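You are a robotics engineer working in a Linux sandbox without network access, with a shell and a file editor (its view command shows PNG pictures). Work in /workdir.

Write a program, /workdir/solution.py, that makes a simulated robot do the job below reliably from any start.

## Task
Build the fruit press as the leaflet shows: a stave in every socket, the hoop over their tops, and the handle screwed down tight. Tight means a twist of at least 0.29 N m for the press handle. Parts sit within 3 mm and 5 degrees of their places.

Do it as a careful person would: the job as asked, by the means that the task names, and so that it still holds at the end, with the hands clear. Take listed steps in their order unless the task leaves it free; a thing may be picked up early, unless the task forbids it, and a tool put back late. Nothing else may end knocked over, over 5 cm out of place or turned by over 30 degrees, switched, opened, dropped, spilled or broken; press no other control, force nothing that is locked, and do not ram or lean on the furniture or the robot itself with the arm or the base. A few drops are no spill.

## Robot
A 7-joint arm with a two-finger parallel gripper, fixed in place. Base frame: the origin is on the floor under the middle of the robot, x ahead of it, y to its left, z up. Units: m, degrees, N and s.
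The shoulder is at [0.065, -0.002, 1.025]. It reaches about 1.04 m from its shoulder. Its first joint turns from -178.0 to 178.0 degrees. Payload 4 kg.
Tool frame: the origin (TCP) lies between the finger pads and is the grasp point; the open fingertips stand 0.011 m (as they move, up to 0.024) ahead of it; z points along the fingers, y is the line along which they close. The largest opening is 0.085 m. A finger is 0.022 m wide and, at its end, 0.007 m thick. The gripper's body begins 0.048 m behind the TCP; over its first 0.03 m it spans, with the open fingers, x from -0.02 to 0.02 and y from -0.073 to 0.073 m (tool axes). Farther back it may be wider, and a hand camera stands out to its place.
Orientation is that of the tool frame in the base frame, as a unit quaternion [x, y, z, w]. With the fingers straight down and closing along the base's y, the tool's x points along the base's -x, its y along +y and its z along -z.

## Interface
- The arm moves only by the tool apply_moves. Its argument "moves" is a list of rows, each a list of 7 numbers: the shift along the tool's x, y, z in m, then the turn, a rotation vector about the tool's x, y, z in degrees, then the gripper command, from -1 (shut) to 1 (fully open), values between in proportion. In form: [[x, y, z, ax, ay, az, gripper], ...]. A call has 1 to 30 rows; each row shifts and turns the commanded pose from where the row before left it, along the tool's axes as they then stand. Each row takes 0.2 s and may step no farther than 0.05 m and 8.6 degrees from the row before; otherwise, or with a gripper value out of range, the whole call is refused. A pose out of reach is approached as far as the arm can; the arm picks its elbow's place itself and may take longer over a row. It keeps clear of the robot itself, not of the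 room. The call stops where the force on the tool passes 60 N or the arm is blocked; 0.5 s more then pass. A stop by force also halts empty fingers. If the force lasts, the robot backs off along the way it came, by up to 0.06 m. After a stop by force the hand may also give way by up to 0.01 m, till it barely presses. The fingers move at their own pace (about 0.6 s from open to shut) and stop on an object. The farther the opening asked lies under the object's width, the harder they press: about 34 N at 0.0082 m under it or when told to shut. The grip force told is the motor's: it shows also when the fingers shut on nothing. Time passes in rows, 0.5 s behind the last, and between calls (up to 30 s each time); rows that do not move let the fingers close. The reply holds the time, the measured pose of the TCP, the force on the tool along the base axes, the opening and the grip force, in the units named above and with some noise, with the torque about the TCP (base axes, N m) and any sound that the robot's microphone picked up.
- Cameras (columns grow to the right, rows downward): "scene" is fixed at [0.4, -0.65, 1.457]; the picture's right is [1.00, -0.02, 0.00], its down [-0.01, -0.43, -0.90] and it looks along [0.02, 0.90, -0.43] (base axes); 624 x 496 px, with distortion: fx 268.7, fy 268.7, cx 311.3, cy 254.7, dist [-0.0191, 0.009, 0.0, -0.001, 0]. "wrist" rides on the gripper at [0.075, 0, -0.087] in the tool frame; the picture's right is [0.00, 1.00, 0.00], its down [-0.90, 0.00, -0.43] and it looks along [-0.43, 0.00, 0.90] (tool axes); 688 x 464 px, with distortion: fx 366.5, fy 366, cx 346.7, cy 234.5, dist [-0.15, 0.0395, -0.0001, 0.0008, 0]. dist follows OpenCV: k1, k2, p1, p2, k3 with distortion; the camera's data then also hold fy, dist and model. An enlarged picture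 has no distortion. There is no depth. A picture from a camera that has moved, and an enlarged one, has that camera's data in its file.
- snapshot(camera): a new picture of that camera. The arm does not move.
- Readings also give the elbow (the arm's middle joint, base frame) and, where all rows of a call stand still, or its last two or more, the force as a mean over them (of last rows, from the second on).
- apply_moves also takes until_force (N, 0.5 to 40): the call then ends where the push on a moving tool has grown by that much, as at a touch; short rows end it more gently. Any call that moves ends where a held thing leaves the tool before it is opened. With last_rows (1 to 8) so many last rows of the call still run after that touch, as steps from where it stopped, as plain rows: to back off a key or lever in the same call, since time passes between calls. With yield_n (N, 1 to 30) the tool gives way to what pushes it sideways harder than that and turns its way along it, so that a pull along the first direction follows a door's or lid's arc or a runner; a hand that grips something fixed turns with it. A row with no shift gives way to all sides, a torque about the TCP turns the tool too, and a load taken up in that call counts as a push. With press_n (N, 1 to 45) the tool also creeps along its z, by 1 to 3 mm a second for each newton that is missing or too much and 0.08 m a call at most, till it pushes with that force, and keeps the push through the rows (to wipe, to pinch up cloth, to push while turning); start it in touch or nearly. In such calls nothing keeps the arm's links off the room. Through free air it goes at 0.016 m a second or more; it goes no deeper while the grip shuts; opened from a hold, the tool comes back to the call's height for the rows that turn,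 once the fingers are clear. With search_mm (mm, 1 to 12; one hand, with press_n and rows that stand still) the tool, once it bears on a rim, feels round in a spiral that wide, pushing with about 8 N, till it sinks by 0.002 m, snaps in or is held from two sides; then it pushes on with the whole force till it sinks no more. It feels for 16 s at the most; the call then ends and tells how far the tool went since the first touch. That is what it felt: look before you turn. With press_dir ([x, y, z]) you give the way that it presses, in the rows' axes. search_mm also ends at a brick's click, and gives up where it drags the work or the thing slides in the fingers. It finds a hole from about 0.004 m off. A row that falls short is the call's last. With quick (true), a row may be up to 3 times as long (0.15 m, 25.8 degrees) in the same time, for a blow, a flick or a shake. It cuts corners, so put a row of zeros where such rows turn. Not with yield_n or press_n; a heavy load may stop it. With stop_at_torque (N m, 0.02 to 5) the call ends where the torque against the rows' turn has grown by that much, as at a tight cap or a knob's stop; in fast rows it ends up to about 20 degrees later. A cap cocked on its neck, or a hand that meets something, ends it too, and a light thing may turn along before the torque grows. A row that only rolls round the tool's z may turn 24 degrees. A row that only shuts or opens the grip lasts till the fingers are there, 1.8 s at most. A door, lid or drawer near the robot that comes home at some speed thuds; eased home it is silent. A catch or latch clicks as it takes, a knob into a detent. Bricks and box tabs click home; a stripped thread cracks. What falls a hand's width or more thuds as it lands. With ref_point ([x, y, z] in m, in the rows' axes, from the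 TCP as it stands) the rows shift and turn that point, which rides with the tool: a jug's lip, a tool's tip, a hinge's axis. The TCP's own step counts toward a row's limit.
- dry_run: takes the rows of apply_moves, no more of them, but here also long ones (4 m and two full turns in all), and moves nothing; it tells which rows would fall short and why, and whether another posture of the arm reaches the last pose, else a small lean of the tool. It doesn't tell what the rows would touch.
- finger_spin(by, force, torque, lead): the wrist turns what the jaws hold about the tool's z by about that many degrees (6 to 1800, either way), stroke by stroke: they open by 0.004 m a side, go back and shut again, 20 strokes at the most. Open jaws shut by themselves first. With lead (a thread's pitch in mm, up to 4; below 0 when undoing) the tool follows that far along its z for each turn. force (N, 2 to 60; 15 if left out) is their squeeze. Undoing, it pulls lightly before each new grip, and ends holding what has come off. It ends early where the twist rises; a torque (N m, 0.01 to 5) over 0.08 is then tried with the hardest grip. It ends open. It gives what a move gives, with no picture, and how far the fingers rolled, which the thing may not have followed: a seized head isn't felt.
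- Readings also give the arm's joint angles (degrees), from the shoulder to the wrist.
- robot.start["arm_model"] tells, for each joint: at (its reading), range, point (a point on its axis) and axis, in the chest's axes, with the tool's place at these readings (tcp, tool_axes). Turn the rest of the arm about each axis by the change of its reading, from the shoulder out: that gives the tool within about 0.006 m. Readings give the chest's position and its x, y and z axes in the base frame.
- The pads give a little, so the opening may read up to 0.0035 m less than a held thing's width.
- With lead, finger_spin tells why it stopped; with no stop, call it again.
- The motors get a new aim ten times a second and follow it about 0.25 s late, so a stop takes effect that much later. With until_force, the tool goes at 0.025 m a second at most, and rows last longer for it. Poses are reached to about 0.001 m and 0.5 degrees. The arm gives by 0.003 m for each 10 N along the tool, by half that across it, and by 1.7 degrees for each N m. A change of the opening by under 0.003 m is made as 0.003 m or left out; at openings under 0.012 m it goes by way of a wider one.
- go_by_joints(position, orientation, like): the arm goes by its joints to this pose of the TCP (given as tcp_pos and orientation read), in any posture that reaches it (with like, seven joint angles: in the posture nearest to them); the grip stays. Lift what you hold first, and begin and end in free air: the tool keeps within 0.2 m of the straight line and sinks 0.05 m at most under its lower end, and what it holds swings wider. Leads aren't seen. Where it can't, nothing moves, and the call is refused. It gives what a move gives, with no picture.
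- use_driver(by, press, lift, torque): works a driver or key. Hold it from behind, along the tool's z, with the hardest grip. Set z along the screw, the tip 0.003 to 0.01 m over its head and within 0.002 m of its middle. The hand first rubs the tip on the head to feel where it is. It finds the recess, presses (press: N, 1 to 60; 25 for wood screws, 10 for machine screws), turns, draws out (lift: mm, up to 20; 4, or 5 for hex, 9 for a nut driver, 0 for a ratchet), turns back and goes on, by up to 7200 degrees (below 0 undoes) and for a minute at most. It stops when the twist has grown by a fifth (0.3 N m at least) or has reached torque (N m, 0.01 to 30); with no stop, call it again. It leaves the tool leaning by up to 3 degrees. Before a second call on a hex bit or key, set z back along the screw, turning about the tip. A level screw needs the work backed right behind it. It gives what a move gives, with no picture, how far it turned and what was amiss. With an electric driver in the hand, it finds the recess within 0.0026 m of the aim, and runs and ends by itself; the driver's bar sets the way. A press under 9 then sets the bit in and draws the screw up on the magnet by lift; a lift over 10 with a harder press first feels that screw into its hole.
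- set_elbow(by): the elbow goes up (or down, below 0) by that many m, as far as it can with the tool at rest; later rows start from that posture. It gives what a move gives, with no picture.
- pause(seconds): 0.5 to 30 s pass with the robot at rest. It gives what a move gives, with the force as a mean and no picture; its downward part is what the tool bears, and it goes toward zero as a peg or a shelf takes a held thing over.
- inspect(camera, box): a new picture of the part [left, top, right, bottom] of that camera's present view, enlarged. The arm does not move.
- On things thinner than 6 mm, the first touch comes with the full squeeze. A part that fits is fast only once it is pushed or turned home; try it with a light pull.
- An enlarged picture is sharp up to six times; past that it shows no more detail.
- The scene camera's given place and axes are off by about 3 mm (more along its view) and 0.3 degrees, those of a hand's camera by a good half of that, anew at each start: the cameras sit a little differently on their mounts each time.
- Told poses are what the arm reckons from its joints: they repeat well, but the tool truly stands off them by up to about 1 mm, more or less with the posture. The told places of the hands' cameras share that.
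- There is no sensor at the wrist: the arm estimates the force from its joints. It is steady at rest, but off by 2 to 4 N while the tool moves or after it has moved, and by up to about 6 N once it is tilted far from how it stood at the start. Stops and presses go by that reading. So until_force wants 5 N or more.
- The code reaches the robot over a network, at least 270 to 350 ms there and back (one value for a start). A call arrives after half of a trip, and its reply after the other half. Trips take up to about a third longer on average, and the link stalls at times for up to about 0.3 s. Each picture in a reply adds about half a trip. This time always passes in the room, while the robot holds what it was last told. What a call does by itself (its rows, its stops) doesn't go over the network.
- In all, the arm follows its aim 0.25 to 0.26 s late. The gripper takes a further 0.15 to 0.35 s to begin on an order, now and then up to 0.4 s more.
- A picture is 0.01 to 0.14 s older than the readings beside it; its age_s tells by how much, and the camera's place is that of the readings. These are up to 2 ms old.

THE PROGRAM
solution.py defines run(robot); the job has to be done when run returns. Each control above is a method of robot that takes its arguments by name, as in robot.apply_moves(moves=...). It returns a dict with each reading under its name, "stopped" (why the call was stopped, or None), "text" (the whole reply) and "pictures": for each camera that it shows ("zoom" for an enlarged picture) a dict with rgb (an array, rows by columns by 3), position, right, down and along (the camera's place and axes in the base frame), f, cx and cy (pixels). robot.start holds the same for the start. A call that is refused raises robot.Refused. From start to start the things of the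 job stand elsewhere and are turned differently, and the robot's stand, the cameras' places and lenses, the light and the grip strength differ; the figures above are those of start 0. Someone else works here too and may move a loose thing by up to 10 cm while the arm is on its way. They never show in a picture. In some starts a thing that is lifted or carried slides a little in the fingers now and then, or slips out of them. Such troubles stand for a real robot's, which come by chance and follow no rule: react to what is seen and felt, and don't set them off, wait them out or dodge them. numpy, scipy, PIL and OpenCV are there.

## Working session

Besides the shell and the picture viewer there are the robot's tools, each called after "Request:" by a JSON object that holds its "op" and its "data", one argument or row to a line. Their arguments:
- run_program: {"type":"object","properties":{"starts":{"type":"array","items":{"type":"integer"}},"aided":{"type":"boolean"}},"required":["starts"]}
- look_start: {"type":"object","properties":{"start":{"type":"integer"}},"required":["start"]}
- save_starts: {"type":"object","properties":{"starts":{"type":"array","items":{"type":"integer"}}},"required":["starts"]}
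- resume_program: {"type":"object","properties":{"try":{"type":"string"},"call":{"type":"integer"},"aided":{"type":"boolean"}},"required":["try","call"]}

Start 0 reads:
time_s: 0.0
tcp_pos: [0.2007, 0.3183, 1.1374]
orientation: [0.0, 1.0, 0.0, 0.0]
force: [0.0, 0.0, 0.0]
moment: [0.0, 0.0, 0.0]
finger_gap: 0.0853
grasp_force: 0.0
joint angles: [65.7, 4.6, -0.3, 84.9, 0.0, 90.4, 114.0]
elbow: [0.079, 0.028, 1.4442]
chest position: [0.0, 0.0001, 1.0249]
chest axes: [[1.0, 0.0, 0.0], [0.0, 1.0, 0.0], [0.0, 0.0, 1.0]]
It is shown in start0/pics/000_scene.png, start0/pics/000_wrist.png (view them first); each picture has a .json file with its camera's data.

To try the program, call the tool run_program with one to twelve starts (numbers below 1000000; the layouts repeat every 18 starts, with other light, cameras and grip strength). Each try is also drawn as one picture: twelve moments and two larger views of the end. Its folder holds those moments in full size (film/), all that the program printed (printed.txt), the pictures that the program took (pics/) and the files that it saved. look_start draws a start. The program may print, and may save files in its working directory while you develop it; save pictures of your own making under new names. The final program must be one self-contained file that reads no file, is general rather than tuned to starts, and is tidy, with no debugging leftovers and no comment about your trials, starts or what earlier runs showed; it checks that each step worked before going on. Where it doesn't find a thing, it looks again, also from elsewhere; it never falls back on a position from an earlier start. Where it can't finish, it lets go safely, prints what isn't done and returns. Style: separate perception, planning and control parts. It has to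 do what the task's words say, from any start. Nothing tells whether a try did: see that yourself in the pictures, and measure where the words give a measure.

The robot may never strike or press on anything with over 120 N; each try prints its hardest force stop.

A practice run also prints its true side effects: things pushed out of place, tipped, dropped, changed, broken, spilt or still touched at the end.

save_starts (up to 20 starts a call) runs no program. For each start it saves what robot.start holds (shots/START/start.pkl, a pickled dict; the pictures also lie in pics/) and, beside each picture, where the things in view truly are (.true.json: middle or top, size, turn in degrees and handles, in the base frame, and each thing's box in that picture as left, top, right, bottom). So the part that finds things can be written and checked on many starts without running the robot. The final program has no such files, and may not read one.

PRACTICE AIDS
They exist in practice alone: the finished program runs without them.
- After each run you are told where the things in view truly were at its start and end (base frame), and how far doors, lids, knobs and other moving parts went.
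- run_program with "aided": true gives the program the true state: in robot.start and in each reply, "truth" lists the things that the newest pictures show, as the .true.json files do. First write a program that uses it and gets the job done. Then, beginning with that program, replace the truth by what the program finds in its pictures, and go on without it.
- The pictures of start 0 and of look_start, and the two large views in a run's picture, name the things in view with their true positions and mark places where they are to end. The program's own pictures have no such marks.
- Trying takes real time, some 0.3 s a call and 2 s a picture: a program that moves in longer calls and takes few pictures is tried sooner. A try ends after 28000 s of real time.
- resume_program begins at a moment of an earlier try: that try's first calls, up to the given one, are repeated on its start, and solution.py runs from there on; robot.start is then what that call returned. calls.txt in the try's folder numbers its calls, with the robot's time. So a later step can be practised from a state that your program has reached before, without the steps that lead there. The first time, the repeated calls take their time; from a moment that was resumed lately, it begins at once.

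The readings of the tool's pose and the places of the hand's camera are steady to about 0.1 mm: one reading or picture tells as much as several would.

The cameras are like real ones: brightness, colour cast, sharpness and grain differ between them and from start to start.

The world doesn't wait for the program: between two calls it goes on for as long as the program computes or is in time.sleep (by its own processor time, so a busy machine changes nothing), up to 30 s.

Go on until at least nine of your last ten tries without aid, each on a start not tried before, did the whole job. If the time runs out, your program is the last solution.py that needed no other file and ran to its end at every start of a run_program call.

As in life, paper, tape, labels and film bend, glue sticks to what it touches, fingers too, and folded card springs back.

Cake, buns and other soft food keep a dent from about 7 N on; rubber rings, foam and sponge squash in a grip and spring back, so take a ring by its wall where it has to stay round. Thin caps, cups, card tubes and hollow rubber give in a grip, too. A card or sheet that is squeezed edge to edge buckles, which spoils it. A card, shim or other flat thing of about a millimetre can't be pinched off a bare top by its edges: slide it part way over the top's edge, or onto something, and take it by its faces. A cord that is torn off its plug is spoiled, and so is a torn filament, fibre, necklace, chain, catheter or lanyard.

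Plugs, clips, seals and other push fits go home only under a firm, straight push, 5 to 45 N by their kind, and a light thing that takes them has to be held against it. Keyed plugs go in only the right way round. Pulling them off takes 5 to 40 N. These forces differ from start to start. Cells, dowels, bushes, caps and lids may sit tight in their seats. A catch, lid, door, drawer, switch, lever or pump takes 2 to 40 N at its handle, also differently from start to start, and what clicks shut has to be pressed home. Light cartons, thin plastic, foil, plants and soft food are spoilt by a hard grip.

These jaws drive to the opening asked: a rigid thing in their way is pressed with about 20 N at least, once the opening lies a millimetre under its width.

```bash
cd /workdir; ls -laR . | head -50; cat start0/pics/*.json; nproc; python3 -c "import cv2, scipy, numpy; print(cv2.__version__, scipy.__version__, numpy.__version__)"
```

```text
.:
total 16
drwxr-xr-x  4 agent agent 4096 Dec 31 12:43 .
drwxr-xr-x 22 root  root  4096 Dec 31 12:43 ..
drwxr-xr-x  2 agent agent 4096 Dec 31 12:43 pics
drwxr-xr-x  3 agent agent 4096 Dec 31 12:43 start0

./pics:
total 8
drwxr-xr-x 2 agent agent 4096 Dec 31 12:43 .
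drwxr-xr-x 4 agent agent 4096 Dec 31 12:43 ..

./start0:
total 12
drwxr-xr-x 3 agent agent 4096 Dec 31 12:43 .
drwxr-xr-x 4 agent agent 4096 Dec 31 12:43 ..
drwxr-xr-x 2 agent agent 4096 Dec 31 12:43 pics

./start0/pics:
total 932
drwxr-xr-x 2 agent agent   4096 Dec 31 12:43 .
drwxr-xr-x 3 agent agent   4096 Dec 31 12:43 ..
-rw-r--r-- 1 agent agent    267 Jan  1  1970 000_scene.json
-rw-r--r-- 1 agent agent 489936 Jan  1  1970 000_scene.png
-rw-r--r-- 1 agent agent    272 Jan  1  1970 000_wrist.json
-rw-r--r-- 1 agent agent 443463 Jan  1  1970 000_wrist.png
{"position": [0.4, -0.65, 1.457], "right": [0.9997, -0.0243, 0.0], "down": [-0.0104, -0.4301, -0.9027], "along": [0.0219, 0.9024, -0.4303], "f": 268.7, "cx": 311.3, "cy": 254.7, "fy": 268.7, "dist": [-0.0191, 0.009, 0.0, -0.001, 0], "model": "radial", "age_s": 0.041}{"position": [0.1257, 0.3198, 1.225], "right": [-0.0002, 1.0, 0.0012], "down": [0.9022, -0.0002, 0.4311], "along": [0.4311, 0.0012, -0.9022], "f": 366.5, "cx": 346.7, "cy": 234.5, "fy": 366.0, "dist": [-0.15, 0.0395, -0.0001, 0.0008, 0], "model": "radial", "age_s": 0.052}2
4.12.0 1.16.1 2.3.5
```

View /workdir/start0/pics/000_scene.png

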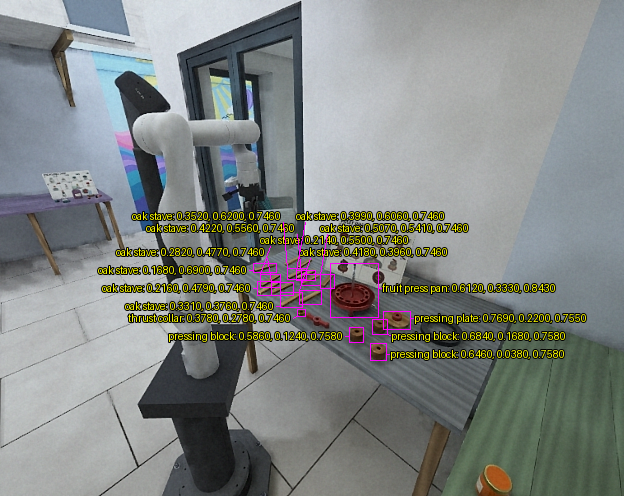

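View /workdir/start0/pics/000_wrist.png

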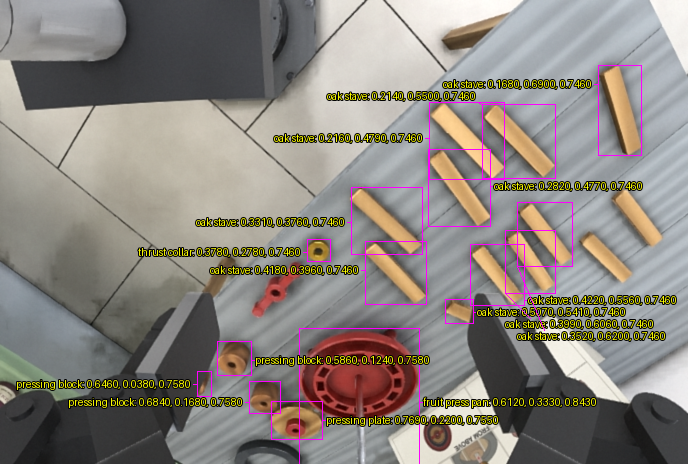

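Request:
{"op": "save_starts", "data": {
  "starts": [0,1,2,3,4,5,6,7,8,9,10,11,12,13,14,15,16,17]
}}

```text
shots/0: start.pkl, pics/000_scene.true.json, pics/000_wrist.true.json
shots/1: start.pkl, pics/000_scene.true.json, pics/000_wrist.true.json
shots/2: start.pkl, pics/000_scene.true.json, pics/000_wrist.true.json
shots/3: start.pkl, pics/000_scene.true.json, pics/000_wrist.true.json
shots/4: start.pkl, pics/000_scene.true.json, pics/000_wrist.true.json
shots/5: start.pkl, pics/000_scene.true.json, pics/000_wrist.true.json
shots/6: start.pkl, pics/000_scene.true.json, pics/000_wrist.true.json
shots/7: start.pkl, pics/000_scene.true.json, pics/000_wrist.true.json
shots/8: start.pkl, pics/000_scene.true.json, pics/000_wrist.true.json
shots/9: start.pkl, pics/000_scene.true.json, pics/000_wrist.true.json
shots/10: start.pkl, pics/000_scene.true.json, pics/000_wrist.true.json
shots/11: start.pkl, pics/000_scene.true.json, pics/000_wrist.true.json
shots/12: start.pkl, pics/000_scene.true.json, pics/000_wrist.true.json
shots/13: start.pkl, pics/000_scene.true.json, pics/000_wrist.true.json
shots/14: start.pkl, pics/000_scene.true.json, pics/000_wrist.true.json
shots/15: start.pkl, pics/000_scene.true.json, pics/000_wrist.true.json
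shots/16: start.pkl, pics/000_scene.true.json, pics/000_wrist.true.json
shots/17: start.pkl, pics/000_scene.true.json, pics/000_wrist.true.json
```

Request:
{"op": "look_start", "data": {
  "start": 1
}}

```text
time_s: 0.0
tcp_pos: [0.4323, 0.1793, 1.0702]
orientation: [0.0, 1.0, 0.0, 0.0]
force: [0.0, 0.0, 0.0]
moment: [0.0, 0.0, 0.0]
finger_gap: 0.0851
grasp_force: 0.1
joint angles: [-5.3, 19.2, -43.5, 84.4, 13.2, 81.7, 141.5]
elbow: [0.193, -0.019, 1.4241]
chest position: [0.0, 0.0001, 1.0249]
chest axes: [[1.0, 0.0, 0.0], [0.0, 1.0, 0.0], [0.0, 0.0, 1.0]]
pictures: runs/002_start1/pics/000_scene.png, runs/002_start1/pics/000_wrist.png
```

```bash
cd /workdir; ls -R shots/0 runs; cat shots/0/pics/000_scene.true.json; echo; cat shots/0/pics/000_wrist.true.json; python3 -c "
import pickle
d=pickle.load(open('shots/0/start.pkl','rb'))
for k,v in d.items():
    if k!='pictures': print(k,v)
print({k:{a:b for a,b in v.items() if a!='rgb'} for k,v in d['pictures'].items()})
"
```

```text
runs:
002_start1

runs/002_start1:
pics

runs/002_start1/pics:
000_scene.json
000_scene.png
000_wrist.json
000_wrist.png

shots/0:
pics
start.pkl

shots/0/pics:
000_scene.json
000_scene.png
000_scene.true.json
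000_wrist.json
000_wrist.png
000_wrist.true.json
{"time_s": 0.0, "things": [{"name": "fruit press pan", "centre": [0.612, 0.333, 0.843], "size": [0.198, 0.222, 0.207], "yaw": 48.0, "tilt": 0, "foot_top_z": [0.74, 0.947], "box": [330, 263, 378, 317]}, {"name": "pressing plate", "centre": [0.769, 0.22, 0.755], "size": [0.102, 0.099, 0.03], "yaw": -46.0, "tilt": 0, "foot_top_z": [0.74, 0.77], "box": [383, 311, 410, 329]}, {"name": "pressing block", "centre": [0.586, 0.124, 0.758], "size": [0.05, 0.048, 0.036], "yaw": 15.0, "tilt": 0, "foot_top_z": [0.74, 0.776], "box": [349, 327, 363, 342]}, {"name": "pressing block", "centre": [0.646, 0.038, 0.758], "size": [0.05, 0.048, 0.036], "yaw": 32.0, "tilt": 0, "foot_top_z": [0.74, 0.776], "box": [370, 343, 386, 360]}, {"name": "pressing block", "centre": [0.684, 0.168, 0.758], "size": [0.05, 0.048, 0.036], "yaw": 115.0, "tilt": 0, "foot_top_z": [0.74, 0.776], "box": [372, 319, 387, 334]}, {"name": "thrust collar", "centre": [0.378, 0.278, 0.746], "size": [0.032, 0.03, 0.012], "yaw": -49.0, "tilt": 0, "foot_top_z": [0.74, 0.752], "box": [297, 309, 305, 316]}, {"name": "oak stave", "centre": [0.418, 0.396, 0.746], "size": [0.022, 0.012, 0.125], "yaw": -48.0, "tilt": 90, "foot_top_z": [0.74, 0.752], "box": [299, 290, 321, 304]}, {"name": "oak stave", "centre": [0.331, 0.376, 0.746], "size": [0.022, 0.012, 0.125], "yaw": -43.0, "tilt": 90, "foot_top_z": [0.74, 0.752], "box": [280, 292, 302, 307]}, {"name": "oak stave", "centre": [0.282, 0.477, 0.746], "size": [0.022, 0.012, 0.125], "yaw": -50.0, "tilt": 90, "foot_top_z": [0.74, 0.752], "box": [271, 282, 293, 295]}, {"name": "oak stave", "centre": [0.216, 0.479, 0.746], "size": [0.022, 0.012, 0.125], "yaw": -41.0, "tilt": 90, "foot_top_z": [0.74, 0.752], "box": [257, 281, 280, 295]}, {"name":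 "oak stave", "centre": [0.214, 0.55, 0.746], "size": [0.022, 0.012, 0.125], "yaw": -39.0, "tilt": 90, "foot_top_z": [0.74, 0.752], "box": [260, 274, 280, 287]}, {"name": "oak stave", "centre": [0.168, 0.69, 0.746], "size": [0.022, 0.012, 0.125], "yaw": -57.0, "tilt": 90, "foot_top_z": [0.74, 0.752], "box": [253, 263, 276, 272]}, {"name": "oak stave", "centre": [0.507, 0.541, 0.746], "size": [0.022, 0.012, 0.125], "yaw": -27.0, "tilt": 90, "foot_top_z": [0.74, 0.752], "box": [320, 274, 334, 288]}, {"name": "oak stave", "centre": [0.422, 0.556, 0.746], "size": [0.022, 0.012, 0.125], "yaw": -48.0, "tilt": 90, "foot_top_z": [0.74, 0.752], "box": [301, 274, 320, 285]}, {"name": "oak stave", "centre": [0.399, 0.606, 0.746], "size": [0.022, 0.012, 0.125], "yaw": -49.0, "tilt": 90, "foot_top_z": [0.74, 0.752], "box": [296, 270, 315, 280]}, {"name": "oak stave", "centre": [0.352, 0.62, 0.746], "size": [0.022, 0.012, 0.125], "yaw": -44.0, "tilt": 90, "foot_top_z": [0.74, 0.752], "box": [287, 268, 306, 279]}]}
{"time_s": 0.0, "things": [{"name": "fruit press pan", "centre": [0.612, 0.333, 0.843], "size": [0.198, 0.222, 0.207], "yaw": 48.0, "tilt": 0, "foot_top_z": [0.74, 0.947], "box": [299, 328, 419, 471]}, {"name": "pressing plate", "centre": [0.769, 0.22, 0.755], "size": [0.102, 0.099, 0.03], "yaw": -46.0, "tilt": 0, "foot_top_z": [0.74, 0.77], "box": [271, 401, 322, 439]}, {"name": "pressing block", "centre": [0.586, 0.124, 0.758], "size": [0.05, 0.048, 0.036], "yaw": 15.0, "tilt": 0, "foot_top_z": [0.74, 0.776], "box": [217, 341, 251, 375]}, {"name": "pressing block", "centre": [0.646, 0.038, 0.758], "size": [0.05, 0.048, 0.036], "yaw": 32.0, "tilt": 0, "foot_top_z": [0.74, 0.776], "box": [197, 371, 211, 396]}, {"name": "pressing block", "centre": [0.684, 0.168, 0.758], "size":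 [0.05, 0.048, 0.036], "yaw": 115.0, "tilt": 0, "foot_top_z": [0.74, 0.776], "box": [249, 381, 280, 413]}, {"name": "thrust collar", "centre": [0.378, 0.278, 0.746], "size": [0.032, 0.03, 0.012], "yaw": -49.0, "tilt": 0, "foot_top_z": [0.74, 0.752], "box": [307, 239, 330, 261]}, {"name": "oak stave", "centre": [0.418, 0.396, 0.746], "size": [0.022, 0.012, 0.125], "yaw": -48.0, "tilt": 90, "foot_top_z": [0.74, 0.752], "box": [365, 241, 426, 304]}, {"name": "oak stave", "centre": [0.331, 0.376, 0.746], "size": [0.022, 0.012, 0.125], "yaw": -43.0, "tilt": 90, "foot_top_z": [0.74, 0.752], "box": [351, 187, 422, 254]}, {"name": "oak stave", "centre": [0.282, 0.477, 0.746], "size": [0.022, 0.012, 0.125], "yaw": -50.0, "tilt": 90, "foot_top_z": [0.74, 0.752], "box": [428, 149, 490, 226]}, {"name": "oak stave", "centre": [0.216, 0.479, 0.746], "size": [0.022, 0.012, 0.125], "yaw": -41.0, "tilt": 90, "foot_top_z": [0.74, 0.752], "box": [429, 102, 504, 179]}, {"name": "oak stave", "centre": [0.214, 0.55, 0.746], "size": [0.022, 0.012, 0.125], "yaw": -39.0, "tilt": 90, "foot_top_z": [0.74, 0.752], "box": [482, 104, 555, 178]}, {"name": "oak stave", "centre": [0.168, 0.69, 0.746], "size": [0.022, 0.012, 0.125], "yaw": -57.0, "tilt": 90, "foot_top_z": [0.74, 0.752], "box": [598, 65, 641, 155]}, {"name": "oak stave", "centre": [0.507, 0.541, 0.746], "size": [0.022, 0.012, 0.125], "yaw": -27.0, "tilt": 90, "foot_top_z": [0.74, 0.752], "box": [445, 299, 473, 323]}, {"name": "oak stave", "centre": [0.422, 0.556, 0.746], "size": [0.022, 0.012, 0.125], "yaw": -48.0, "tilt": 90, "foot_top_z": [0.74, 0.752], "box": [470, 244, 524, 305]}, {"name": "oak stave", "centre": [0.399, 0.606, 0.746], "size": [0.022, 0.012, 0.125], "yaw": -49.0, "tilt": 90, "foot_top_z": [0.74, 0.752], "box": [505, 230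, 555, 293]}, {"name": "oak stave", "centre": [0.352, 0.62, 0.746], "size": [0.022, 0.012, 0.125], "yaw": -44.0, "tilt": 90, "foot_top_z": [0.74, 0.752], "box": [517, 202, 572, 266]}]}stopped None
text time_s: 0.0
tcp_pos: [0.2007, 0.3183, 1.1374]
orientation: [0.0, 1.0, 0.0, 0.0]
force: [0.0, 0.0, 0.0]
moment: [0.0, 0.0, 0.0]
finger_gap: 0.0853
grasp_force: 0.0
joint angles: [65.7, 4.6, -0.3, 84.9, 0.0, 90.4, 114.0]
elbow: [0.079, 0.028, 1.4442]
chest position: [0.0, 0.0001, 1.0249]
chest axes: [[1.0, 0.0, 0.0], [0.0, 1.0, 0.0], [0.0, 0.0, 1.0]]
time_s 0.0
tcp_pos [0.2007, 0.3183, 1.1374]
orientation [0.0, 1.0, 0.0, 0.0]
force [0.0, 0.0, 0.0]
moment [0.0, 0.0, 0.0]
finger_gap 0.0853
grasp_force 0.0
joint angles [65.7, 4.6, -0.3, 84.9, 0.0, 90.4, 114.0]
elbow [0.079, 0.028, 1.4442]
chest position [0.0, 0.0001, 1.0249]
chest axes [[1.0, 0.0, 0.0], [0.0, 1.0, 0.0], [0.0, 0.0, 1.0]]
arm_model {'at': [65.69, 4.57, -0.29, 84.93, 0.05, 90.44, 113.99], 'range': [[-175.0, 175.0], [-126.0, 126.0], [-175.0, 175.0], [2.0, 145.0], [-175.0, 175.0], [-117.0, 117.0], [-175.0, 175.0]], 'point': [[0.06, 0.0, -0.1284], [0.0649, -0.0022, 0.0], [0.0776, 0.0104, 0.2097], [0.0787, 0.0283, 0.4194], [0.1577, 0.2212, 0.4213], [0.2006, 0.3181, 0.4222], [0.2006, 0.3183, 0.2547]], 'axis': [[0.0, 0.0, 1.0], [-0.9113, 0.4117, 0.0], [-0.0328, -0.0725, -0.9968], [-0.9134, 0.407, 0.0004], [-0.407, -0.9134, -0.0087], [-0.9134, 0.407, -0.0004], [-0.0008, -0.0008, 1.0]], 'slides': [False, False, False, False, False, False, False], 'tcp': [0.2007, 0.3184, 0.1127], 'tool_axes': [[-1.0, 0.0006, -0.0008], [0.0005, 1.0, 0.0008], [0.0008, 0.0008, -1.0]]}
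{'scene': {'position': array([ 0.4  , -0.65 ,  1.457]), 'right': array([ 0.9997, -0.0243,  0.    ]), 'down': array([-0.0104, -0.4301, -0.9027]), 'along': array([ 0.0219,  0.9024, -0.4303]), 'f': 268.7, 'cx': 311.3, 'cy': 254.7, 'fy': 268.7, 'dist': array([-0.0191,  0.009 ,  0.    , -0.001 ,  0.    ]), 'model': 'radial', 'age_s': 0.041}, 'wrist': {'position': array([0.1257, 0.3198, 1.225 ]), 'right': array([-2.0e-04,  1.0e+00,  1.2e-03]), 'down': array([ 9.022e-01, -2.000e-04,  4.311e-01]), 'along': array([ 0.4311,  0.0012, -0.9022]), 'f': 366.5, 'cx': 346.7, 'cy': 234.5, 'fy': 366.0, 'dist': array([-1.50e-01,  3.95e-02, -1.00e-04,  8.00e-04,  0.00e+00]), 'model': 'radial', 'age_s': 0.052}}
```

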